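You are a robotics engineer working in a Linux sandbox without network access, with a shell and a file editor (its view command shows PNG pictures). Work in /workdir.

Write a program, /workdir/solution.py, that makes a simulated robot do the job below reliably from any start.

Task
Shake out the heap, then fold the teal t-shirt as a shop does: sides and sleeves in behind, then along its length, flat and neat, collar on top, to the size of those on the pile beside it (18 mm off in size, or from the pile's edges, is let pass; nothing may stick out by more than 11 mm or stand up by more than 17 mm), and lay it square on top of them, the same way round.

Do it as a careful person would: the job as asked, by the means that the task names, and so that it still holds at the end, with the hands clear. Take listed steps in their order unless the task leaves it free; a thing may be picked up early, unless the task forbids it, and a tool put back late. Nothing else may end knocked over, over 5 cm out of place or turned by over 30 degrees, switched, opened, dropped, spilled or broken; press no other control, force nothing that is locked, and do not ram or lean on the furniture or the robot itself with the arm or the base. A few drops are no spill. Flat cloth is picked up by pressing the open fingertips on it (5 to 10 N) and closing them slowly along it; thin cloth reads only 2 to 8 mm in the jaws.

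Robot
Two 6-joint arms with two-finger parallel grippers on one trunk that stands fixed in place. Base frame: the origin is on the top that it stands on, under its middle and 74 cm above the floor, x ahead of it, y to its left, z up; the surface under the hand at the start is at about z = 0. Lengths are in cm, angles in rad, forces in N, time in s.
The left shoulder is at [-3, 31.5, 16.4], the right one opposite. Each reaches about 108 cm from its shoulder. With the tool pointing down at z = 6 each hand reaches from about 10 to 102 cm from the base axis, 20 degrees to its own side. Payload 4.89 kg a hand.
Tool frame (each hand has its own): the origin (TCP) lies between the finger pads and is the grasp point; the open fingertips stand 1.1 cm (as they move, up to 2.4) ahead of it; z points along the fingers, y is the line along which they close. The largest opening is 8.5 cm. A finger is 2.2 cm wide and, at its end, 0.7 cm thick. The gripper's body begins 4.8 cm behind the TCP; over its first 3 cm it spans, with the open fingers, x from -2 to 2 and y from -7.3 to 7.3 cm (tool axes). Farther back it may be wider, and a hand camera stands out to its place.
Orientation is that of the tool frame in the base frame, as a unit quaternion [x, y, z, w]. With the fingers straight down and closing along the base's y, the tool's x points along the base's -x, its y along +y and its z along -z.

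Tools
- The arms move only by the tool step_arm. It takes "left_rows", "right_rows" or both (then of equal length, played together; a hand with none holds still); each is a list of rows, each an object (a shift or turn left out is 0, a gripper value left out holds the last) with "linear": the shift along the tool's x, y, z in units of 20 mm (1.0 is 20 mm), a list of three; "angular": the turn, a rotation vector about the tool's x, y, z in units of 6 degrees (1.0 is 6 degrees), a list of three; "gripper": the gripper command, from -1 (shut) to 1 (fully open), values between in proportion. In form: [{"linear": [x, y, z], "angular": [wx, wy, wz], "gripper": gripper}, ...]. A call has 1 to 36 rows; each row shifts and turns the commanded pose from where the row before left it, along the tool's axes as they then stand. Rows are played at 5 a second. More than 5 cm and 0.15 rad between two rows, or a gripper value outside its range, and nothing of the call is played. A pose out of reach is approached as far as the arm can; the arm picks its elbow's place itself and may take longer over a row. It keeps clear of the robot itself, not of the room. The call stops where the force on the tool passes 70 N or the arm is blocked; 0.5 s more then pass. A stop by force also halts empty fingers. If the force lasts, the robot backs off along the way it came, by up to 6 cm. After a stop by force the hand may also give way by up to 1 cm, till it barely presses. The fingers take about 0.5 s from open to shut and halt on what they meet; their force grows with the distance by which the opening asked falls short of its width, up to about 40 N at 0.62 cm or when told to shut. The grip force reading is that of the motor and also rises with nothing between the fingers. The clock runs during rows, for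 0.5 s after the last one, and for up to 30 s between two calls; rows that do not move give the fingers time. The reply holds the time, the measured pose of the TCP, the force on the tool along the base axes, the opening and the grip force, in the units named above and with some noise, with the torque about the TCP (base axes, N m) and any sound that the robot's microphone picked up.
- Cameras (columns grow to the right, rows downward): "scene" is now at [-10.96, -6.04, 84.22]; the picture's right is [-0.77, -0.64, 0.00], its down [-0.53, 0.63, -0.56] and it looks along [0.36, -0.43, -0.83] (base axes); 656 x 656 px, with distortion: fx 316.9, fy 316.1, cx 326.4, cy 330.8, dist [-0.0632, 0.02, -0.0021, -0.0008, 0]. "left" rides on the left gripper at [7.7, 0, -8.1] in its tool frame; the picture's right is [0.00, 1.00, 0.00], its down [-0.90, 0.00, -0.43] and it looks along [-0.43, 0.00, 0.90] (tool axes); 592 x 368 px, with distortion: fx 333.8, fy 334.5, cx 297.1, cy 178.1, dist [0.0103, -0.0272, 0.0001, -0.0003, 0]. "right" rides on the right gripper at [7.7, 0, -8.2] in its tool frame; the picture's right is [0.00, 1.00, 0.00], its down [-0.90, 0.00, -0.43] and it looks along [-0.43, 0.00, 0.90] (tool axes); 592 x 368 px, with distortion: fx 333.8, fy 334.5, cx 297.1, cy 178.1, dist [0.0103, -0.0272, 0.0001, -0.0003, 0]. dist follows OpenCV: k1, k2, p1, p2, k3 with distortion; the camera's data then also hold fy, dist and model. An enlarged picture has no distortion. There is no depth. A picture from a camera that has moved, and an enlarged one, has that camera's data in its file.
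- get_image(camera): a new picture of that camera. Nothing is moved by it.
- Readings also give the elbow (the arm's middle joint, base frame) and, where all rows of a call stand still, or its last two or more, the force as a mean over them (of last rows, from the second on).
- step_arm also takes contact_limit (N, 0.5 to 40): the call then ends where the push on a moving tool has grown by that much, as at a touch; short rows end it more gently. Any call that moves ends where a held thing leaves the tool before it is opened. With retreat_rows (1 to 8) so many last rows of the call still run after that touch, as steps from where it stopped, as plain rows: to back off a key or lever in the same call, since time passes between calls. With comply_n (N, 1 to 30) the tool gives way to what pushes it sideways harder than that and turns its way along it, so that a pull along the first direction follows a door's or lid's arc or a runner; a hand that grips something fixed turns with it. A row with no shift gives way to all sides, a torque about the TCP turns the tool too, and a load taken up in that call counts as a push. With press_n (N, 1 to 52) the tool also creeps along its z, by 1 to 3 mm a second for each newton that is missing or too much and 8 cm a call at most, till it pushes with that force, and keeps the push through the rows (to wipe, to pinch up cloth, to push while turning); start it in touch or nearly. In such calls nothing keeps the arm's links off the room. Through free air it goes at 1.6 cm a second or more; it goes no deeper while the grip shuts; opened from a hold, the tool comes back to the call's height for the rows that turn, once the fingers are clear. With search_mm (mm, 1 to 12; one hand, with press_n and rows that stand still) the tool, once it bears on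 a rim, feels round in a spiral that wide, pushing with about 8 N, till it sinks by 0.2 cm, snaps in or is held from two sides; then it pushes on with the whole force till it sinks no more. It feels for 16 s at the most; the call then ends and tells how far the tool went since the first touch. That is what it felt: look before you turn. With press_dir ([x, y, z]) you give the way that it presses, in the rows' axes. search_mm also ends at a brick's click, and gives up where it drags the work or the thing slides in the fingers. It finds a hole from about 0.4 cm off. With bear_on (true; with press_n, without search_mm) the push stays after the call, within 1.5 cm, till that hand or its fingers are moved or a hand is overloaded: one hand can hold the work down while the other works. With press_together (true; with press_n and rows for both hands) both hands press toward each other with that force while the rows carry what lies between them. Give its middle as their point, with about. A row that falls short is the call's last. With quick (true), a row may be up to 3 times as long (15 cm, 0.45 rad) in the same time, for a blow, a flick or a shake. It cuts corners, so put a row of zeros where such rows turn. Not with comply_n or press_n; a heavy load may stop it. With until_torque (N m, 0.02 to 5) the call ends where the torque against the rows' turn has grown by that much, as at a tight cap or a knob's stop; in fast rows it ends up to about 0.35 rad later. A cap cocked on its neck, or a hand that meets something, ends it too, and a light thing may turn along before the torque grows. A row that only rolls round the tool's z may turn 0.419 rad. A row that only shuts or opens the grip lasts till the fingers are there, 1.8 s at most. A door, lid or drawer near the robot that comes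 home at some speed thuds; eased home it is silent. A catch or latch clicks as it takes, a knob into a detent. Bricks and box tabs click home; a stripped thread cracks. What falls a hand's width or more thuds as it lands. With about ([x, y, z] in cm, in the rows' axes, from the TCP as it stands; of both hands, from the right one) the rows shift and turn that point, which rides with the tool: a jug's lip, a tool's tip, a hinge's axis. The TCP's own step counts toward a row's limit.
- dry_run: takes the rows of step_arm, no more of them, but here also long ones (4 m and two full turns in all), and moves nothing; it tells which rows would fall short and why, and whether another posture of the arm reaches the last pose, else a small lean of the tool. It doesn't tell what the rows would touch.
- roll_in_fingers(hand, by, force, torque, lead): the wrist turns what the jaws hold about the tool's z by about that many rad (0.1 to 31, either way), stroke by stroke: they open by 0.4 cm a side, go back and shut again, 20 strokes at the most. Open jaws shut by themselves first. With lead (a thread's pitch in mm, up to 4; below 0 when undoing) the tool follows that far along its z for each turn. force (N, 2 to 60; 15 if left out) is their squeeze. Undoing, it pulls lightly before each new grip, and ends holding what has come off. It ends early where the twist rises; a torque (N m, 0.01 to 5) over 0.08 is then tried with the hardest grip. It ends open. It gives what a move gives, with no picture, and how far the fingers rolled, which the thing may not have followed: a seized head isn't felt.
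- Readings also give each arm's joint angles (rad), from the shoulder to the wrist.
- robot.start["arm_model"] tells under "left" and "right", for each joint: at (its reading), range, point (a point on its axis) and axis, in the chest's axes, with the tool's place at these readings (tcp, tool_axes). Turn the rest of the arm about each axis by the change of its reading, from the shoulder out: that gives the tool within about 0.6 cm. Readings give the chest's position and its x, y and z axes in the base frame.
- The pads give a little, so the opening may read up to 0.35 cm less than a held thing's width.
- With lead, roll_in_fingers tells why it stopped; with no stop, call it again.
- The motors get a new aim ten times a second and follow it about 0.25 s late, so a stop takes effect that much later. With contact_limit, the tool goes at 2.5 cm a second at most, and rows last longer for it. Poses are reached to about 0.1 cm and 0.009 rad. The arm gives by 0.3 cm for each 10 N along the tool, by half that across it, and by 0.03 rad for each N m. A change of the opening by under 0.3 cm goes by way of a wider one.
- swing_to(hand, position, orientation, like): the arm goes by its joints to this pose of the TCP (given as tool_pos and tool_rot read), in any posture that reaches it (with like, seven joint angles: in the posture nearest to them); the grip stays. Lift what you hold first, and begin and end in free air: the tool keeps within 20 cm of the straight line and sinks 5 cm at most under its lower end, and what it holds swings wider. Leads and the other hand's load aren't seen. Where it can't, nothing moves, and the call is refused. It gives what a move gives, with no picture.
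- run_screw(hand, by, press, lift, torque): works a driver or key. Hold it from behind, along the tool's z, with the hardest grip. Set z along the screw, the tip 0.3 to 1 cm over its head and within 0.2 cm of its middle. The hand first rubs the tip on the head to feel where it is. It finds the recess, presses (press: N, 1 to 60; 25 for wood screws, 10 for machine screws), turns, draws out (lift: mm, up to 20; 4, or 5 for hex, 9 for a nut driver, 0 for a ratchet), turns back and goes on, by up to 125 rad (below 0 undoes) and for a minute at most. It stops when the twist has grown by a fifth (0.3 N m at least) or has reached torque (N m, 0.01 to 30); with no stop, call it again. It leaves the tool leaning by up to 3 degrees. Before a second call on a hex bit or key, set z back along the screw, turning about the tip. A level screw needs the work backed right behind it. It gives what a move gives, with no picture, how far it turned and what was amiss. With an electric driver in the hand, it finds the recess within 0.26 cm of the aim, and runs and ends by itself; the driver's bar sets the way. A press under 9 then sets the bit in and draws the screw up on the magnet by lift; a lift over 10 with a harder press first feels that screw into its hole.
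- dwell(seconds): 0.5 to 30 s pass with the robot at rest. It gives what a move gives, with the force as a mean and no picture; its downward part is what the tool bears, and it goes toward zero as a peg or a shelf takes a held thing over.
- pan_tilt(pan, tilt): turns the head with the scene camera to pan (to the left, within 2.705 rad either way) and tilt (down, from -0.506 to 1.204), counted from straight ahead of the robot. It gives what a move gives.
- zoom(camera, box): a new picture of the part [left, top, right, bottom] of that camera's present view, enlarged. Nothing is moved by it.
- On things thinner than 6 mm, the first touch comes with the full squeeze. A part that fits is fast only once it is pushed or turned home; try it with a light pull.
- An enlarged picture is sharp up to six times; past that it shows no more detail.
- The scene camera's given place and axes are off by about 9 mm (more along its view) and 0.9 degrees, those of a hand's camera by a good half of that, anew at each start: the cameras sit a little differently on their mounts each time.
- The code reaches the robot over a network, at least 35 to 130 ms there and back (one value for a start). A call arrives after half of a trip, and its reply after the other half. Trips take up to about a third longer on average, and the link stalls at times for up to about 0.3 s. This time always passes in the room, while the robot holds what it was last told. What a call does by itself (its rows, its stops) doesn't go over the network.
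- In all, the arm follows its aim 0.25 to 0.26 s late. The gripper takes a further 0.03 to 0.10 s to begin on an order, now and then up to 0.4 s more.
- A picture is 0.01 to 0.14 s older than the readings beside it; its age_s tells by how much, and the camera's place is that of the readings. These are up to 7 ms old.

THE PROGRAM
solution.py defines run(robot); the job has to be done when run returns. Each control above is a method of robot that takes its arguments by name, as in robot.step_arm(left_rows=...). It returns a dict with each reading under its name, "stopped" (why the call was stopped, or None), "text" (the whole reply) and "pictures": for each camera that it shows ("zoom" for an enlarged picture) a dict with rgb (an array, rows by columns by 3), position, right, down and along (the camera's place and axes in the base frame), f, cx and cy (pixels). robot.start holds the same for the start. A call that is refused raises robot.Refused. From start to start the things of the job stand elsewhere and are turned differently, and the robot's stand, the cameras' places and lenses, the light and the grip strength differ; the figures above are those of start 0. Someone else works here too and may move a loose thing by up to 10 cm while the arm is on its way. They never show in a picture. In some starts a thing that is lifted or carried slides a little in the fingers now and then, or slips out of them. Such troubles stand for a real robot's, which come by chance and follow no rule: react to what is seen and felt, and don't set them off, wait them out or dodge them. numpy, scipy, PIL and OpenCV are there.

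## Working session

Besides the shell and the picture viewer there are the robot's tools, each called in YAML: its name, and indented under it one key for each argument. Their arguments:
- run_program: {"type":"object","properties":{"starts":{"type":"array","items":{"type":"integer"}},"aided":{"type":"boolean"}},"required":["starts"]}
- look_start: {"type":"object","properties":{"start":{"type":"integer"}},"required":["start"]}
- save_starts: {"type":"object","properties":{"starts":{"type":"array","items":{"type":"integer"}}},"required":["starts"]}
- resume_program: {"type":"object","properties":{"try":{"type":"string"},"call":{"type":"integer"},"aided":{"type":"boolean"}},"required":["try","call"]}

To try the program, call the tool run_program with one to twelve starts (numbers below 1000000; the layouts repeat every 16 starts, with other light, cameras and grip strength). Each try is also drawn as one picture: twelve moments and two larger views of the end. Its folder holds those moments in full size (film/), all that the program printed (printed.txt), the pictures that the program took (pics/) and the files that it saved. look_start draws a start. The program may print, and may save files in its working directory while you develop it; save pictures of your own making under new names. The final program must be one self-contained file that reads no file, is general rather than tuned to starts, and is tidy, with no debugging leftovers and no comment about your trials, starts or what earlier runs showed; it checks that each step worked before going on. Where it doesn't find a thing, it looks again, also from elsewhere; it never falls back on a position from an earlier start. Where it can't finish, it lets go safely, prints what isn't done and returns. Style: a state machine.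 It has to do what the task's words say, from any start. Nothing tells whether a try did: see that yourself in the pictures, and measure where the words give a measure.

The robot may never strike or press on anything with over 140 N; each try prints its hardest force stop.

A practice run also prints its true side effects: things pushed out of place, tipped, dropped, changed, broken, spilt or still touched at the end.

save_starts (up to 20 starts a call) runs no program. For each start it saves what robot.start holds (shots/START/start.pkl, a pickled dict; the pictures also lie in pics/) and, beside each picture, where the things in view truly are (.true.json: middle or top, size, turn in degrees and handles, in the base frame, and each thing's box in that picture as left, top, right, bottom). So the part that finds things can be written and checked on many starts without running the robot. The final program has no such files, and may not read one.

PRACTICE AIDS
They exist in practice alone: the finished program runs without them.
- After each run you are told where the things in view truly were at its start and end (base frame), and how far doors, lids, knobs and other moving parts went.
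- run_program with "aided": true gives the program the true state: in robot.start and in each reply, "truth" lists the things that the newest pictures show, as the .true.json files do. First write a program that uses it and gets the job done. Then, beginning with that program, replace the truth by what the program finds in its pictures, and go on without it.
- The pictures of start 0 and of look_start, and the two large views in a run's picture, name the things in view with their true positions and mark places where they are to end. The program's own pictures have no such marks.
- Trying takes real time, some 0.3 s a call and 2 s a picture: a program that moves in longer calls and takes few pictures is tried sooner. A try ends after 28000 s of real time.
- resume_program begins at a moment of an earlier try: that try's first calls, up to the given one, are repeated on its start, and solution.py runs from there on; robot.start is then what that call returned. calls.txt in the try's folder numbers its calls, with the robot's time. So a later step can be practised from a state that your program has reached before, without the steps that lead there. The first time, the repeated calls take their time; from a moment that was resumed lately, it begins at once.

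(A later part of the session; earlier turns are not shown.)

```bash
cd /workdir && ls dev && wc -l dev/p*.py && cat dev/final.sh && cat dev/p0_head.py
```

```text
arm.py
build.sh
dbg.py
e1.py
e10.py
e11.py
e12.py
e13.py
e14.py
e15.py
e16.py
e2.py
e3.py
e4.py
e5.py
e6.py
e7.py
e8.py
e9.py
final.sh
fold.py
lib0.py
lib1.py
m6.py
m7.py
m8.py
m9.py
mock.py
mont.py
ms.sh
ov.py
overs.py
p0_head.py
p1_see.py
p2_skill.py
p3_job.py
seq.py
shape.py
sub.py
t1.py
t10.py
t11.py
t12.py
t13.py
t15.py
t16.py
t17.py
t18.py
t19.py
t2.py
t20.py
t3.py
t4.py
t5.py
t6.py
t8.py
t9.py
tools.py
topview.py
unfold.py
vis_old.py
  229 dev/p0_head.py
  418 dev/p1_see.py
  263 dev/p2_skill.py
  676 dev/p3_job.py
 1586 total
#!/bin/bash
cd /workdir; cat dev/p0_head.py dev/p1_see.py dev/p2_skill.py dev/p3_job.py | grep -v '^ *note(' > solution.py; python3 -m py_compile solution.py && wc -l solution.py; grep -n 'note(' solution.py
"""Shakes out the teal t-shirt, folds it as a shop does and lays it on the pile.

The shirt is hung by its corners until it lies face down with the collar toward the robot.
Its sides are folded in and its shoulders are folded over onto the hem. The pile is then slid to
where both hands reach it, the folded shirt is drawn up onto it, and the pile is pushed home.

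Lengths are in cm and angles in degrees, unless a name says otherwise.
"""
from collections import Counter, namedtuple
from contextlib import suppress

import cv2
import numpy as np
from scipy import ndimage, optimize
from scipy.spatial.transform import Rotation

HANDS = ("left", "right")
SIDE = {"left": 1, "right": -1}
OTHER = {"left": "right", "right": "left"}
DOWN = np.diag([-1.0, 1.0, -1.0])
TIP = 2.4
OPEN = 8.5
X, Y = np.eye(2)
# The arm: height of its shoulder, lengths of its links, and the way from the fingertips to the wrist.
SHOULDER, UPPER_ARM, FOREARM, WRIST_LINK, WRIST_OFFSET, WRIST = 16.3, 42.5, 39.2, 10.0, 13.3, 25.0
# Knuckles, camera and wrist as balls in the tool frame.
BULGES = np.array([[0, 6, -7, 1], [0, -6, -7, 1], [7.7, 0, -8.2, 2.5], [0, 0, -23, 6], [0, 0, -28, 5]])


class Setback(Exception):
    """A step went wrong in a way that letting go and looking again may mend."""


# ------------------------------------------------------------------ geometry

def every(hands, value):
    return {hand: value for hand in hands}


def unit(v):
    v = np.asarray(v, float)
    return v / max(np.linalg.norm(v), 1e-9)


def turned(xy, radians):
    c, s = np.cos(radians), np.sin(radians)
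    return np.stack([c * xy[..., 0] - s * xy[..., 1], s * xy[..., 0] + c * xy[..., 1]], -1)


def left_of(d):
    return np.array([-d[1], d[0]])


def heading(d):
    return np.degrees(np.arctan2(d[1], d[0]))


def toward(degrees):
    return turned(X, np.radians(degrees))


def nearest(angle, wanted, period=360):
    return wanted + (angle - wanted + period / 2) % period - period / 2


def jaw_yaw(d, wanted):
    """The yaw nearest to the wanted one at which the jaws close along d."""
    return nearest(heading(d) - 90, wanted, 180)


def pose(xy, z, yaw=0.0, lean=(0.0, 0.0)):
    """Place of the shut fingertips, yaw, and the way that the gripper's body leans (degrees)."""
    return np.array([*xy, z, yaw, *lean], float)


def shifted(p, xy=(0.0, 0.0), z=0.0, lean=(0.0, 0.0)):
    return p + pose(xy, z, 0, lean)


def tool_frame(p):
    swing = Rotation.from_rotvec(np.radians([-p[5], p[4], 0]))
    axes = (swing * Rotation.from_euler("z", p[3], degrees=True)).as_matrix() @ DOWN
    return p[:3] - TIP * axes[:, 2], axes


# -------------------------------------------------------------------- motion

class Arms:
    """Keeps the commanded poses, gathers rows for both hands and plays them."""

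    def __init__(self, robot):
        self.robot = robot
        self.reading = robot.start
        self.rows = []
        self.at = {h: self.measured(h) for h in HANDS}
        self.base = {h: np.array(robot.start["arm_model"][h]["point"][0][:2]) for h in HANDS}
        self.wall = 60.0
        self.side_wall = every(HANDS, 200.0)
        self.cast = {}

    def measured(self, hand):
        axes = Rotation.from_quat(self.reading[hand + "_tool_rot"]).as_matrix()
        up = -axes[:, 2]
        lean = unit(up[:2]) * np.degrees(np.arccos(np.clip(up[2], -1, 1)))
        level = tool_frame(pose((0, 0), 0, 0, lean))[1].T @ axes
        joints = np.degrees(self.reading[hand + "_joint angles"])
        yaw = nearest(-heading(level[:2, 0]), SIDE[hand] * (joints[-1] - joints[0]))
        return np.r_[self.reading[hand + "_tool_pos"] - TIP * up, yaw, lean]

    def unloaded(self, hand):
        """The measured pose less what the arm gives under its load."""
        p, force = self.measured(hand), np.array(self.reading[hand + "_force"])
        along = tool_frame(p)[1][:, 2]
        p[:3] -= 0.015 * (force + along * (along @ force))
        return p

    def bearing(self, hand, xy):
        """The heading of the arm's plane, which is also the yaw at which the last joint is in mid range."""
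        away = xy - self.base[hand]
        return heading(away) + SIDE[hand] * np.degrees(np.arcsin(min(1, WRIST_OFFSET / np.linalg.norm(away))))

    def elbow(self, hand, wrist, up):
        plane = toward(self.bearing(hand, wrist[:2]))
        joint = wrist - WRIST_LINK * unit(np.cross([*left_of(plane), 0], up))
        out, high = (joint[:2] - self.base[hand]) @ plane, joint[2] - SHOULDER
        far = np.hypot(out, high)
        bend = np.arccos(np.clip((UPPER_ARM ** 2 + far ** 2 - FOREARM ** 2) / (2 * UPPER_ARM * far), -1, 1))
        return self.base[hand] + plane * UPPER_ARM * np.cos(np.arctan2(high, out) + bend)

    def roomward(self, hand, xy):
        """The way to lean that unfolds the arm: ahead, and inward for places between the bases."""
        return unit(X + Y * SIDE[hand] * min(0, SIDE[hand] * unit(xy - self.base[hand])[1]))

    def wall_lean(self, hand, p):
        """The least lean that must be added to a pose to keep the gripper and the elbow off the walls."""
        def trespass(lean):
            place, axes = tool_frame(shifted(p, lean=lean))
            balls = place + BULGES[:, :3] @ axes.T
            elbow = self.elbow(hand, p[:3] - WRIST * axes[:, 2], -axes[:, 2])
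            return ((balls[:, 0] + BULGES[:, 3]).max() - self.wall - 0.8, SIDE[hand] * elbow[1] + 7.5 - self.side_wall[hand],
                    (BULGES[:, 3] + 2 - balls[:, 2]).max(), 0)

        ahead, aside, _, _ = trespass(0 * X)
        if max(ahead, aside) <= 0:
            return 0 * X
        d = -X if ahead > aside else self.roomward(hand, p[:2])
        return d * min(range(0, 47, 2), key=lambda lean: max(trespass(lean * d)) + 0.01 * lean)

    def call(self, name, **arguments):
        reply = getattr(self.robot, name)(**arguments)
        if "left_tool_pos" in reply:
            self.reading = reply
        return reply

    def to(self, goals=None, grip=None, step=4.5, turn=0.135, rows=1):
        """Queues a straight move. grip maps a hand to an opening, or to a first and a last one."""
        goals = {h: shifted(goal, lean=self.wall_lean(h, goal)) for h, goal in (goals or {}).items()}
        for hand, goal in goals.items():
            change = goal - self.at[hand]
            angle = np.radians(np.linalg.norm(change[3:]))
            way = np.linalg.norm(change[:3]) + TIP * np.radians(np.linalg.norm(change[4:]))
            rows = max(rows, int(np.ceil(way / step)), int(np.ceil(angle / turn)))
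        start, lean = dict(self.at), every(goals, 0 * X)
        for k in range(1, rows + 1):
            row = {h: {} for h in {*goals, *(grip or ())}}
            for hand, goal in goals.items():
                place, axes = tool_frame(self.at[hand])
                between = start[hand] + (goal - start[hand]) * k / rows
                lean[hand] = lean[hand] + np.clip(self.wall_lean(hand, between) - lean[hand], -4, 4)
                self.at[hand] = shifted(between, lean=lean[hand])
                new_place, new_axes = tool_frame(self.at[hand])
                row[hand]["linear"] = (axes.T @ (new_place - place) / 2).tolist()
                row[hand]["angular"] = (Rotation.from_matrix(axes.T @ new_axes).as_rotvec(degrees=True) / 6).tolist()
            for hand, width in (grip or {}).items():
                first, last = np.broadcast_to(width, 2)
                row[hand]["gripper"] = float(2 * (first + (last - first) * k / rows) / OPEN - 1)
            self.rows.append(row)
        return self

    def fast(self, goals, grip=None):
        return self.to(goals, grip, step=12, turn=0.33)

    def by(self, hands, xy=(0.0, 0.0), z=0.0, **options):
        return self.to({h: shifted(self.at[h], xy[h] if isinstance(xy, dict) else xy, z) for h in hands}, **options)

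    def wait(self, rows=1):
        return self.to(rows=rows)

    def reachable(self, *stops):
        """Whether the arms could pass through these goals, by the robot's own dry run."""
        at, rows, self.rows = dict(self.at), self.rows, []
        for goals in stops:
            self.fast(goals)
        trial = {h + "_rows": [row.get(h, {}) for row in self.rows[:36]] for h in stops[0]}
        self.at, self.rows = at, rows
        return "fall short" not in self.call("dry_run", **trial)["text"]

    def go(self, **options):
        """Plays the queued rows; raises Setback unless the hands arrive or a touch was asked for."""
        rows, self.rows = self.rows, []
        if not rows:
            return
        hands = [h for h in HANDS if any(h in row for row in rows)] or ["left"]
        feeling = "press_n" in options or "contact_limit" in options
        if not feeling:
            options["quick"] = any(np.linalg.norm(r.get("linear", 0)) > 2.45 or np.linalg.norm(r.get("angular", 0)) > 1.4
                                   for row in rows for r in row.values())
        for first in range(0, len(rows), 36):
            part = {h + "_rows": [row.get(h, {}) for row in rows[first:first + 36]] for h in hands}
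            reply = self.call("step_arm", **part, **options)
            if reply["stopped"] or "out of reach" in reply["text"]:
                break
        off = max(np.linalg.norm(self.measured(h)[:3] - self.at[h][:3]) for h in hands)
        for hand in hands:
            error = self.unloaded(hand) - self.at[hand]
            if np.linalg.norm(error[3:]) < (4 if feeling else 1.2):
                error *= [1 if feeling or off > 1.2 else 0.5] * 3 + [0] * 3
            self.at[hand] = self.at[hand] + error
        if not feeling and (reply["stopped"] or off > 2):
            raise Setback(reply["stopped"] or "a hand did not get where it was sent")

    def picture(self, camera, box=None):
        if box is None:
            picture = self.call("get_image", camera=camera)["pictures"][camera]
        else:
            picture = self.call("zoom", camera=camera, box=list(box))["pictures"]["zoom"]
        if camera not in self.cast:
            self.cast[camera] = colour_cast(picture)
        return {**picture, "cast": self.cast[camera]}
```

```bash
cd /workdir && cat dev/p2_skill.py
```

```text
# -------------------------------------------------------------------- skills

Grip = namedtuple("Grip", "xy out yaw bite lean", defaults=[(0, 0)])
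PARK = {h: pose((46, SIDE[h] * 20), 42) for h in HANDS}
ASIDE = {h: pose((50, SIDE[h] * 30), 30) for h in HANDS}
GAP = 1.0
PILE_HEIGHT = 4.1


class Worker(Arms):
    """The moves that the job is made of."""

    def __init__(self, robot):
        super().__init__(robot)
        self.holding = set()
        self.misses = 0

    def leaning(self, hand, xy, z, yaw, radius=26, least=0):
        """A pose tipped about the jaws' line far enough to keep the wrist off its own base."""
        away = xy - self.base[hand]
        d = toward(yaw) * (1 if least or toward(yaw) @ away >= 0 else -1)
        tilt = next((t for t in range(least, 40) if np.linalg.norm(away + WRIST * np.sin(np.radians(t)) * d) >= radius), 40)
        return pose(xy, z, yaw, d * tilt)

    def off_mast(self, hand, xy):
        """The lean that keeps a gripper whose jaws close along x off the mast."""
        return SIDE[hand] * Y * np.clip(8 * (14.5 - np.linalg.norm(xy + X)), 0, 24)

    def hovering(self, grips, z):
        return {h: self.with_room(h, self.leaning(h, np.minimum(g.xy, (self.wall - 9, 99)), z, g.yaw), 24)
                for h, g in grips.items()}

    def can_pinch(self, grips):
        """Whether the hands get at these grips, with some room to spare toward the other arm."""
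        low = {h: self.leaning(h, g.xy - g.out + 2.5 * unit(self.base[OTHER[h]] - g.xy), 2, g.yaw) for h, g in grips.items()}
        for hand, grip in grips.items():
            own, other, mast = (np.linalg.norm(grip.xy - xy) for xy in (self.base[hand], self.base[OTHER[hand]], X))
            if own > 86 or other < 19 or mast < 10 or np.linalg.norm(low[hand][4:]) > 22 or grip.xy[0] > self.wall - 6:
                return False
        return self.reachable(self.hovering(grips, 14), low)

    def bite(self, least):
        """How far in from the edge to pinch: farther after each pinch that caught nothing."""
        return least + 0.7 * min(self.misses, 2)

    def grip_for(self, hand, xy, out, bite=2.6, later=0.0):
        """A grip across the edge, with the yaw that leaves the wrist and its camera most room, also for a later turn."""
        def cost(yaw):
            camera = xy - 10 * toward(yaw)
            cramped = (camera[0] > self.wall - 3 or np.linalg.norm(camera - (1, 0)) < 9
                       or min(np.linalg.norm(camera - base) for base in self.base.values()) < 21)
            now = abs(self.bearing(hand, xy) - yaw)
            then = abs(self.bearing(hand, (36, SIDE[hand] * 16)) - yaw - later)
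            return max(now, then) + 80 * cramped + 200 * (now > 168)

        return Grip(xy, out, min(jaw_yaw(out, 0) + np.array([-180, 0, 180]), key=cost), self.bite(bite))

    def park(self, places=PARK):
        low = [h for h in places if self.at[h][2] < 14]
        if low:
            self.fast({h: shifted(self.at[h], z=18 - self.at[h][2]) for h in low})
        self.fast(places, every(places, OPEN)).go()

    def with_room(self, hand, place, radius):
        """The pose swung about the point below it, by as little as gives the wrist and the elbow room."""
        d = self.roomward(hand, place[:2])
        for more in range(0, 41, 2):
            swung = shifted(place, place[2] * np.radians(more) * d, lean=more * d)
            wrist = swung[:2] + WRIST * np.sin(np.radians(swung[4:]))
            if np.linalg.norm(wrist - self.base[hand]) > radius and self.wall_lean(hand, swung)[0] <= 0:
                break
        return swung

    def picture_from_above(self, hand, xy, yaw, tilt, height=30):
        d = toward(yaw)
        self.fast({hand: self.with_room(hand, pose(xy + 2 * d, height, yaw, tilt * d), 32)}, {hand: OPEN}).go()
        return self.picture(hand)

    def aim(self, hand, shirt, xy, z):
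        """The shift that brings the known outline near xy onto what the hand's camera sees."""
        plan = Plan.around(xy, 13, 0.15)
        seen = see_shirt(self.picture(hand), plan, z)
        known = shirt.edge[np.linalg.norm(shirt.edge - xy, axis=1) < 7.5]
        if seen is None or plan.sample(seen.outside, xy[None])[0] > 5:
            raise Setback("the shirt is not under the hand")
        if len(known) < 10:
            return 0 * X
        shifts = Plan.around((0, 0), 4, 0.2).xy.reshape(-1, 2)
        misfit = np.minimum(abs(plan.sample(seen.outside, known[::2] + shifts[:, None])), 1.2).mean(1)
        best = (misfit + 0.01 * np.linalg.norm(shifts, axis=1)).argmin()
        note("aim", hand, shifts[best], misfit[best])
        if misfit[best] > 0.7:
            raise Setback("the shirt has moved")
        return shifts[best]

    def locate(self, grips, shirt, level=0.0, thickness=0.4, hover=14):
        """Brings the hands over their grips and tells where their own cameras see these."""
        self.fast(self.hovering(grips, level + hover), every(grips, OPEN)).go()
        return {h: g.xy + self.aim(h, shirt, g.xy, level + thickness) for h, g in grips.items()}

    def pinch(self, grips, shirt, level=0.0, thickness=0.4, hover=14, press=8):
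        """One finger presses on the cloth a bite from its edge, the other sweeps the edge up to it."""
        hands = list(grips)
        edges = self.locate(grips, shirt, level, thickness, hover)
        widths = {h: g.bite + GAP for h, g in grips.items()}
        for z, step in ((level + 3.5, 4.5), (level + min(thickness, 1.0) - 0.1, 2)):
            self.to({h: shifted(self.leaning(h, edges[h] + (GAP - widths[h] / 2) * g.out, z, g.yaw), lean=g.lean)
                     for h, g in grips.items()}, widths, step)
        self.go()
        self.by(hands, rows=3)
        self.by(hands, {h: (0.3 - widths[h]) / 2 * g.out for h, g in grips.items()}, grip=every(hands, 0), rows=2)
        self.holding.update(hands)
        self.by(hands).go(press_n=press)
        weak = [h for h in hands if self.reading[h + "_grip_force"] < 15]
        if weak:
            self.by(hands, z=0.2, grip={h: self.reading[h + "_opening"] + 0.35 for h in weak})
            self.by(hands, z=0.2, grip=every(weak, 0), rows=2).go()
        self.misses += 1
        self.check_hold()
        self.misses = 0
        return edges

    def check_hold(self):
        for hand in self.holding:
            if self.reading[hand + "_opening"] < 0.1:
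                raise Setback("the %s hand holds nothing" % hand)

    def release(self, ahead, comb=3.5):
        """Opens, then strokes the pinched edge flat with the inner finger before lifting off."""
        hands = list(ahead)
        self.go()
        self.check_hold()
        self.holding.difference_update(hands)
        self.by(hands, {h: 1.5 * ahead[h] for h in hands}, grip=every(hands, (0.6, 3.0)), rows=3).wait()
        room = {h: self.wall - 3.5 - self.at[h][0] if ahead[h][0] > 0 else self.at[h][0] - 7.3 for h in hands}
        strokes = {h: d * np.clip(room[h] / max(abs(d[0]), 0.01), 0, comb) for h, d in ahead.items()}
        self.by(hands, strokes, rows=2).by(hands, z=8).go()

    def pat(self, hand, xy, level):
        """Presses cloth down with the fingertips, in a row of four spots."""
        above = pose(xy, level + 5.5, -90 * SIDE[hand], self.off_mast(hand, xy))
        self.fast({hand: shifted(above, z=10)}, {hand: 4.5})
        for offset in (-1.3, 1.3):
            self.to({hand: shifted(above, offset * X)}).go()
            self.by([hand], z=-6, step=1).go(contact_limit=7)
            self.by([hand], z=5)
        self.park()

    def shake(self, hands, amplitude):
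        for _ in range(2):
            self.by(hands, z=-amplitude, step=15).wait().by(hands, z=amplitude, step=15).wait()
        self.wait().go()
        self.check_hold()

    def arc(self, ends, heights, rows, lean=0 * X):
        """Queues the path on which pinched cloth turns over a fold without dragging what lies flat."""
        starts = {h: self.at[h].copy() for h in ends}
        for s in np.linspace(0, 1, rows + 1)[1:]:
            goals = {}
            for hand, start in starts.items():
                way = ends[hand] - start[:2]
                rise = 0.39 * np.linalg.norm(way) * abs(np.sin(np.pi * s)) ** 1.2
                goals[hand] = pose(start[:2] + way * (0.7 * s + 0.15 * (1 - np.cos(np.pi * s))),
                                   start[2] + (heights[hand] - start[2]) * s + rise, start[3],
                                   start[4:] * (1 - s) ** 2 + lean * s)
            self.to(goals, step=15)

    def pair(self):
        """Middle of the two hands, the turn of their line from the y axis, and their distance."""
        left, right = (self.at[h][:2] for h in HANDS)
        return (left + right) / 2, nearest(heading(left - right) - 90, 0), np.linalg.norm(left - right)

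    def both(self, middle, z, turn=0.0, width=None, lean=(0, 0), yaws=None, step=10.0):
        """Queues a move of both hands as a pair; their yaws go along with their line unless given."""
        middle0, turn0, width0 = self.pair()
        starts = {h: self.at[h].copy() for h in HANDS}
        width = width or width0
        parts = max(1, int(np.ceil(abs(turn - turn0) / 18)))
        for s in np.linspace(0, 1, parts + 1)[1:]:
            half = toward(90 + turn0 + (turn - turn0) * s) * (width0 + (width - width0) * s) / 2
            goals = {}
            for hand, start in starts.items():
                end = pose((0, 0), z, yaws[hand] if yaws else start[3] + turn - turn0, lean)
                goal = start + (end - start) * s
                goal[:2] = middle0 + (middle - middle0) * s + SIDE[hand] * half
                bearing = self.bearing(hand, goal[:2])
                goal[3] = np.clip(goal[3], bearing - 165, bearing + 165)
                goals[hand] = goal
            self.to(goals, step=step, turn=0.33)
        return self

    def on_tips(self, hand, xy, height, yaw, radius, least):
        """A leaning pose in which the lowest edges of the open fingertips are at this place."""
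        place = self.leaning(hand, xy, 0, yaw, radius, least)
        tilt = np.radians(np.linalg.norm(place[4:]))
        return shifted(place, (1.1 * np.cos(tilt) - 1.3 * np.sin(tilt)) * toward(yaw),
                       height + 1.1 * np.sin(tilt) - 1.3 * np.cos(tilt))

    def follow(self, hand, path, place, **options):
        """Takes the hand along a path of (xy, heading), in one call that gathers speed gently."""
        points = np.array([(*xy, angle) for xy, angle in path])
        along = np.r_[0, np.cumsum(np.linalg.norm(np.diff(points, axis=0) * (1, 1, 0.6), axis=1))]
        stations = np.cumsum([0.2, 0.4, 0.8, 1.3] + [max(2.2, along[-1] / 30)] * 30)
        for done in [*stations[stations < along[-1]], along[-1]]:
            x, y, angle = (np.interp(done, along, column) for column in points.T)
            self.to({hand: place(np.array([x, y]), angle)})
        self.go(**options)

    def drag(self, hand, pile, path, d):
        """Slides the pile along a path of (centre, heading), pressing on it toward d of its middle."""
        def over(centre, angle, height):
            yaw = heading(d) + angle - heading(pile.axis)
            place = self.on_tips(hand, centre + 5.5 * toward(yaw), height, yaw, 33, 15)
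            return shifted(place, z=0.014 * np.linalg.norm(place[4:]))  # a leaning arm gives less

        def height():
            return self.at[hand][2] - over(*start, 0)[2]

        start = pile.centre, heading(pile.axis)
        self.fast({hand: over(*start, PILE_HEIGHT + 2.3)}, {hand: OPEN}).go()
        self.by([hand], z=-5.5, step=1).go(contact_limit=5)
        if height() < PILE_HEIGHT - 2.5:
            raise Setback("the pile is not under the hand")
        self.by([hand], rows=9).go(press_n=31)
        pressed = height() - 0.05
        self.follow(hand, [start, *path], lambda centre, angle: over(centre, angle, pressed))
        with suppress(Setback):
            self.by([hand], z=4, grip={hand: OPEN}).go()
        self.by([hand], z=PILE_HEIGHT + 6 - height()).go()

    def push(self, hand, path):
        """Pushes with both open fingertips skimming the table, along a path of (xy, the way that they lean)."""
        def tips(xy, yaw, height):
            return self.on_tips(hand, xy, height, yaw, 25, 16)

        start, yaw = path[0]
        behind = start + 3.5 * toward(yaw), yaw
        self.fast({hand: tips(*behind, 16)}, {hand: OPEN - 0.5}).to({hand: tips(*behind, 1.5)}).go()
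        self.by([hand], z=-2.7, step=0.3).go(contact_limit=3)
        height = self.at[hand][2] - tips(*behind, 0)[2]
        down = (-tool_frame(self.at[hand])[1][2]).tolist()
        self.follow(hand, [behind, *path], lambda xy, angle: tips(xy, angle, height), press_n=2.5, press_dir=down)
        self.by([hand], 2 * toward(path[-1][1]), grip={hand: OPEN}).by([hand], z=14).go()

    def let_go(self, level):
        """Lowers whatever the hands still hold onto the table, opens them and lifts them clear."""
        self.rows = []
        self.at = {h: self.unloaded(h) for h in HANDS}
        loaded = [h for h in self.holding if self.reading[h + "_opening"] >= 0.1 and self.at[h][2] > level + 8]
        self.holding.clear()
        if len(loaded) == 2:
            self.both(np.array([38, 0]), self.at["left"][2], step=8).both(np.array([38, 0]), level + 5, step=8).go()
        elif loaded:
            self.to({h: pose(np.clip(self.at[h][:2], (30, -20), (self.wall - 14, 24)), level + 5, self.at[h][3])
                     for h in loaded}, step=8, turn=0.3).go()
        with suppress(Setback):
            self.to(grip={h: 4.0 for h in HANDS if self.reading[h + "_opening"] < 4}, rows=3).by(HANDS, z=6).go()
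        for hand in HANDS:
            with suppress(Setback):
                self.park({hand: PARK[hand]})
        self.park()
```

```bash
cd /workdir && sed -n 1,340p dev/p3_job.py
```

```text
# ------------------------------------------------------------- state machine

TABLE = Plan((2, -48), (70, 48), 0.25)
ROOM = Plan((-25, -100), (70, 100), 0.5)
OVERVIEW = (130, 150, 530, 480)
HANG_VIEW = (130, 20, 530, 420)
PILE_RIM = 0.4
BASE_RADIUS, MAST_RADIUS = 7.5, 5.0
FINGER_ROOM = 3.3
SPANS = {"hem": 31.4, "cuff": 51.3, "side": 35.3}
MOST_IN_A_ROW = {"hem": 2, "cuff": 1, "side": 2}
MOST_VISITS = {"survey": 4, "pick_up": 16, "shake_out": 36, "take_far_corner": 36, "spread": 45, "inspect": 90,
               "smooth_shoulders": 24, "stack": 6, "check_stack": 20, "push_aside": 3, "push_along": 3, "recover": 25}


class Job:
    """Each state is a method that does one step, checks it and returns the next state."""

    def __init__(self, robot):
        self.worker = Worker(robot)
        self.random = np.random.default_rng(1)
        self.visits = Counter()
        self.resume = self.survey
        self.home = self.pile = self.pile_hand = None
        self.pile_moved = self.stacked = False
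        self.holder, self.by_corner, self.span = None, False, None
        self.hangs = []
        self.shirt = self.centre = self.axis = self.piece = None
        self.rehangs = self.smoothings = self.pats = 0
        self.fault = self.hump = None
        self.retried = []

    def run(self):
        state = self.survey
        while state:
            name = state.__name__
            self.visits[name] += 1
            if self.visits[name] > MOST_VISITS.get(name, 12):
                state = self.give_up
            print("%.0f s: %s" % (self.worker.reading["time_s"], state.__name__))
            try:
                state = state()
            except (Setback, self.worker.robot.Refused) as setback:
                print("  setback:", setback)
                state = self.recover

    # ---- looking

    def overview(self, z=0.5):
        shirt = see_shirt(self.worker.picture("scene", OVERVIEW), TABLE, z)
        if shirt is None:
            raise Setback("the shirt is not in front of the robot")
        return shirt

    def side_view(self, hand):
        self.worker.fast({hand: pose((43, SIDE[hand] * 26), 42, 90 * SIDE[hand], (0, -18 * SIDE[hand]))}).go()
        return self.worker.picture(hand)

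    def views(self):
        """Pictures of the whole table, taken one at a time for as long as more are asked for."""
        yield self.worker.picture("scene")
        for hand in reversed(HANDS):
            yield self.side_view(hand)
        for pan in (-0.9, 0.9):
            self.worker.call("pan_tilt", pan=pan, tilt=1.0)
            picture = self.worker.picture("scene")
            self.worker.call("pan_tilt", pan=0.0, tilt=1.1)
            yield picture

    def find(self, what, see, z):
        for picture in self.views():
            patch = see(picture, ROOM, z)
            if patch:
                return patch.centre
        raise Setback("the %s is nowhere to be seen" % what)

    def inward(self, hand, xy):
        """The way to lean over a place: ahead, or also inward where it lies close inside the arm's base."""
        away = xy - self.worker.base[hand]
        return -45 * SIDE[hand] if away[1] * SIDE[hand] < -12 and away[0] < 14 else 0

    def close_look(self, what, see, hand, xy, z):
        for _ in range(4):
            room = min(82, self.worker.side_wall[hand] - 17)
            place = np.clip(xy, (-4, -room), (self.worker.wall - 16, room))
            picture = self.worker.picture_from_above(hand, place, self.inward(hand, place), 20)
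            patch = see(picture, Plan.around(xy, 30, 0.15), z)
            if patch is None:
                xy = self.find(what, see, z)
            elif np.linalg.norm(patch.centre - xy) > 2.5:
                xy = patch.centre
            else:
                return patch
        raise Setback("no clear view of the " + what)

    def look_at_pile(self, xy):
        z = PILE_HEIGHT - 1
        pile = Box.fit(self.close_look("pile", see_pile, self.pile_hand, xy, z), X).grown(PILE_RIM)
        print("  pile:", pile)
        if self.pile_moved and abs(pile.width - self.home.width) + abs(pile.length - self.home.length) > 4:
            raise Setback("the pile is partly covered")
        self.pile = pile
        if not self.pile_moved:
            self.home = pile

    def measure(self, see, xy, z):
        """A rectangle as the mean of two opposite views, in which the camera's own errors cancel."""
        other = OTHER[self.pile_hand]
        self.worker.fast({other: ASIDE[other]})
        pictures = [self.worker.picture_from_above(self.pile_hand, xy, yaw, 13, 36) for yaw in (-90, 90)]
        patches = [see(picture, Plan.around(xy, 22, 0.12), z) for picture in pictures]
        if None in patches:
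            raise Setback("what was to be measured is not there")
        return Box.mean([Box.fit(patch, X) for patch in patches]), pictures, patches

    # ---- where the pile goes

    def lane(self):
        """The y along which the pile slides to and from its home, clear of the arm's base."""
        base = self.worker.base[self.pile_hand][1]
        offset = self.home.centre[1] - base
        room = abs(offset) - self.pile.width / 2
        return self.home.centre[1] + np.sign(offset) * max(np.clip(12 - room, 0, 2.3), 10.2 - room)

    def lane_end(self):
        return min(38.0, self.worker.wall - 27)

    def in_lane(self, xy):
        return xy[0] < self.lane_end() - 6 and abs(xy[1] - self.lane()) < 8

    def free_span(self):
        """The stretch of y in front of the robot that the pile leaves free."""
        span = [-34.0, 34.0]
        if self.pile_moved:
            side = SIDE[self.pile_hand]
            span[side > 0] = side * min(34.0, (side * self.pile.corners()[:, 1]).min())
        return span

    def pile_in_the_way(self):
        return (SIDE[self.pile_hand] * self.pile.corners()[:, 1]).min() < 25

    def in_front(self, xy):
        return abs(xy[1]) < 12

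    def gate(self):
        """Places by which the pile gets between the arm's base and the corner of the folded shirt."""
        piece, pile, hand = self.piece, self.pile, self.pile_hand
        out = SIDE[hand] * left_of(piece.axis)
        touching = piece.centre + (out * (piece.width + pile.width) - piece.axis * (piece.length + pile.length)) / 2
        room = np.linalg.norm(pile.moved(touching, piece.axis).corners() - self.worker.base[hand], axis=1).min() - BASE_RADIUS
        middle = touching + (out - piece.axis) * np.clip(0.4 * room, 1.0, 2.5)
        return [(xy, heading(piece.axis)) for xy in (middle + 10 * piece.axis + 1.5 * out, middle)]

    def slide_pile(self, goal, axis=X):
        hand, pile = self.pile_hand, self.pile
        mouth = np.array([self.lane_end() - 2, self.lane()])
        path = []
        if self.in_lane(pile.centre):
            swing = np.sign(mouth[1] - self.worker.base[hand][1]) * 0.35 * pile.length * abs(pile.axis[1])
            path += [(np.array([pile.centre[0] + 7, mouth[1] + swing]), 0.7 * heading(pile.axis)), (mouth, 0.0)]
        if self.in_front(goal) != self.in_front(pile.centre):
            path += self.gate()[::1 if self.in_front(goal) else -1]
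        if self.in_lane(goal):
            path += [(mouth, 0.0), (np.array([goal[0] + 6, mouth[1]]), 0.0)]
        self.pile_moved = True
        self.worker.drag(hand, pile, path + [(goal, heading(axis))], toward(self.inward(hand, self.home.centre)))
        self.pile = pile.moved(goal, axis)

    def set_pile_aside(self):
        """Slides the pile to where it is clear both of the arm's base and of the space that the folding needs."""
        side = SIDE[self.pile_hand]
        room = self.worker.side_wall[self.pile_hand] - self.pile.width / 2 - 2.6
        self.slide_pile(np.array([self.lane_end() + 5, side * min(np.clip(side * self.lane(), 42, 48), room)]))
        self.look_at_pile(self.pile.centre)

    # ---- states: getting ready

    def survey(self):
        worker = self.worker
        worker.call("pan_tilt", pan=0.0, tilt=1.1)
        worker.park()
        worker.wall = 45 + np.mean([table_end(worker.picture(h), np.array([45, SIDE[h] * 20]), X, 35) for h in HANDS])
        xy = self.find("pile", see_pile, PILE_HEIGHT)
        self.pile_hand = "left" if xy[1] > 0 else "right"
        side = SIDE[self.pile_hand]
        end = 40 + table_end(self.side_view(self.pile_hand), np.array([43, side * 40]), side * Y, 60)
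        worker.side_wall[self.pile_hand] = end
        print("  table ends at x %.1f and y %.1f" % (worker.wall, side * end))
        self.look_at_pile(xy)
        self.resume = self.inspect
        return self.clear_table if self.pile_in_the_way() else self.pick_up

    def clear_table(self):
        if self.pile_moved:
            with suppress(Setback):
                self.look_at_pile(self.pile.centre)
        self.set_pile_aside()
        return self.pick_up if not self.visits["pick_up"] else self.inspect

    # ---- states: from a heap to a flat shirt

    def take_one(self, shirt, spots, bite, **options):
        """Pinches the first of the spots that a hand can get at, the free or nearer hand first."""
        worker = self.worker
        busy = {self.pile_hand} if self.in_front(self.pile.centre) else worker.holding
        for xy, out in spots:
            for hand in sorted(set(HANDS) - busy, key=lambda h: -SIDE[h] * xy[1]):
                away = xy - worker.base[hand]
                across = left_of(unit(away))
                grip = worker.grip_for(hand, xy, out if np.linalg.norm(away) > 26 else across * np.sign(across @ out), bite)
                off_pile = self.pile.beyond(xy)
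                if not -1.5 < off_pile < bite + 1 and worker.can_pinch({hand: grip}):
                    worker.pinch({hand: grip}, shirt, PILE_HEIGHT * (off_pile < 0), **options)
                    return hand
        raise Setback("no corner of the shirt is in reach")

    def pick_up(self):
        """Takes the heap by the sharpest corner that sticks out of it."""
        worker = self.worker
        worker.park()
        xy = self.find("shirt", see_shirt, 4.0)
        hand = OTHER[self.pile_hand] if self.in_front(self.pile.centre) else "left" if xy[1] > 0 else "right"
        worker.park({OTHER[hand]: ASIDE[OTHER[hand]], hand: PARK[hand]})
        shirt = self.close_look("shirt", see_shirt, hand, xy, 2.0)
        doubt = 0.04 * (self.visits["pick_up"] - 1)
        corners = sorted(shirt.corners(), key=lambda c: c[2] + doubt * self.random.normal())
        spots = [c[:2] for c in corners] + [(shirt.points[self.pile.beyond(shirt.points).argmin()], X)]
        self.holder = self.take_one(shirt, spots, 4.0, thickness=2.0, hover=20)
        self.by_corner = False
        return self.shake_out

    def shake_out(self):
        """Shakes the shirt in one hand and draws it out along the table, so that its lowest corner lies farthest."""
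        worker, hand = self.worker, self.holder
        side, lean = SIDE[hand], (0, 55 * SIDE[hand])
        ends = np.clip(np.add(self.free_span(), (8, -8)), -24, 24)
        start, end = ends[::side]
        worker.by([hand], z=9).fast({hand: pose((38, worker.at[hand][1]), 26), OTHER[hand]: ASIDE[OTHER[hand]]})
        worker.fast({hand: pose((38, -6 * side), 72, 0, lean)})
        worker.shake([hand], 14)
        worker.fast({hand: pose((35, start), 61, 0, lean)}).to({hand: pose((36, end), 2.5)}, step=9, turn=0.3).go()
        worker.check_hold()
        if self.pile_in_the_way():
            worker.release({hand: side * Y}, 2)
            worker.park()
            return self.clear_table
        return self.take_far_corner

    def take_far_corner(self):
        """The free hand takes the far corner. Two true corners are spread; else the shirt hangs by the new one."""
        worker, first = self.worker, self.holder
        shirt = self.overview()
        away = heading(-SIDE[first] * Y) + self.random.uniform(-20, 20)
        self.holder = self.take_one(shirt, [shirt.tip(toward(away + more)) for more in (0, 40, -40)], 3.0)
        if self.by_corner:
            self.hangs.append("corners")
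            self.span = 60.0
            return self.spread
        worker.release({first: SIDE[first] * Y}, 2)
        self.by_corner = True
        return self.shake_out

    def spread(self):
        """Pulls the shirt taut between the hands, shakes it and lays it down."""
        worker, span = self.worker, self.span
        self.smoothings = 0
        _, turn, apart = worker.pair()
        side = SIDE[self.pile_hand]
        middle = np.array([36, side * min(-1.5, side * self.free_span()[side > 0] - min(span, 56) / 2 - 5.5)])
        height = 57 if span < 45 else 49
        yaws = {h: 90 * round((worker.at[h][3] - turn) / 90) for h in HANDS}
        worker.by(HANDS, z=9).both(middle, height, width=min(span - 5, apart - 1), yaws=yaws).go()
        worker.both(middle, height, width=span + 5, step=0.5).go(contact_limit=2.5)
        worker.check_hold()
        width = worker.pair()[2] - 1
        worker.both(middle, height, width=width).shake(HANDS, 12)
        drop = np.interp(width, (40, 50, 60), (47.5, 38, 33))
        by_hem = self.hangs[-1] == "hem" and width < 38
        picture = worker.picture("scene", HANG_VIEW)
        front = colours(picture["rgb"], picture["cast"])[1].sum() > 40
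        note("spread", self.hangs[-1], "width", width, "front", front)
        if by_hem and front and width > 29:
            self.lay_across(drop)
            return self.change_hands
        self.lay_ahead(middle[1], width, drop, by_hem)
        return self.inspect

    def lay_ahead(self, y, width, drop, by_hem):
        """Lets the lower edge touch down near the robot, then lays the rest away from it."""
        worker = self.worker
        far = min(60, worker.wall - 8) if by_hem else min(19 + drop, 56, worker.wall - 10)
        near = max(far - drop - 2, 9.5 + 0.3 * max(width - 33, 0)), np.clip(y, -1.5, 1.5)
        worker.both(near, drop + 3, lean=(28, 0), step=4.8).wait().both(near, drop, lean=(28, 0))
        worker.both((far, y), 1.2, lean=(-12, 0), step=6)
        if by_hem:
            worker.release(every(HANDS, X))
        else:
            worker.release({h: X if abs(nearest(worker.at[h][3], 0, 180)) > 45 else SIDE[h] * Y for h in HANDS}, 2)
        worker.park()

    def lay_across(self, drop):
        worker = self.worker
        x = min(36, worker.wall - 26.5)
        worker.both((x, 7), drop + 3, -90, lean=(0, -12), step=9).wait(2).both((x, 7), drop, -90, lean=(0, -12))
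        worker.both((x, 17), drop - 11, -90, lean=(0, -26), step=6)
        worker.both((x, -16), 1.2, -90, lean=(0, 22), step=6)
        worker.release(every(HANDS, -Y), 2.5)
        worker.park()

    def change_hands(self):
        """The hem lies crosswise; taken with the hands exchanged, the shirt hangs with its back to the robot."""
        shirt = self.overview()
        hem = hem_handles(shirt, -Y)
        self.hangs.append("across")
        if hem and self.take_pair(shirt, "hem", *sorted(hem, key=lambda spot: spot[0][0])):
            return self.spread
        return self.inspect

    def inspect(self):
        """Sees how the shirt lies, and either starts folding or chooses where to take it next."""
        self.resume = self.inspect
        shirt = see_shirt(self.worker.picture("scene", OVERVIEW), TABLE)
        if shirt is None or shirt.shown < 0.75 or shirt.area < 550:
            return self.pick_up
        if self.pile_in_the_way():
            return self.clear_table if self.pile.beyond(shirt.points).min() > 1 else self.pick_up
        (flat_misfit, flat), (misfit, lie) = fit_lies(shirt)
        print("  misfit flat %.2f, folded once %.2f" % (flat_misfit, misfit))
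        if flat_misfit < 1.35 and self.right_way_round(shirt, flat):
            if self.creasing() < 0.6 + 0.2 * min(self.rehangs, 4):
                return self.fold_first_side
            if self.smoothings < 2:
                return self.smooth_shoulders
            self.rehangs += 1
        if flat_misfit < 0.7:
            misfit, lie = flat_misfit, flat
        pairs = handle_pairs(shirt, lie if misfit < 0.7 else None, flat if flat_misfit < 1.25 else None)
        for name, *pair in pairs:
```

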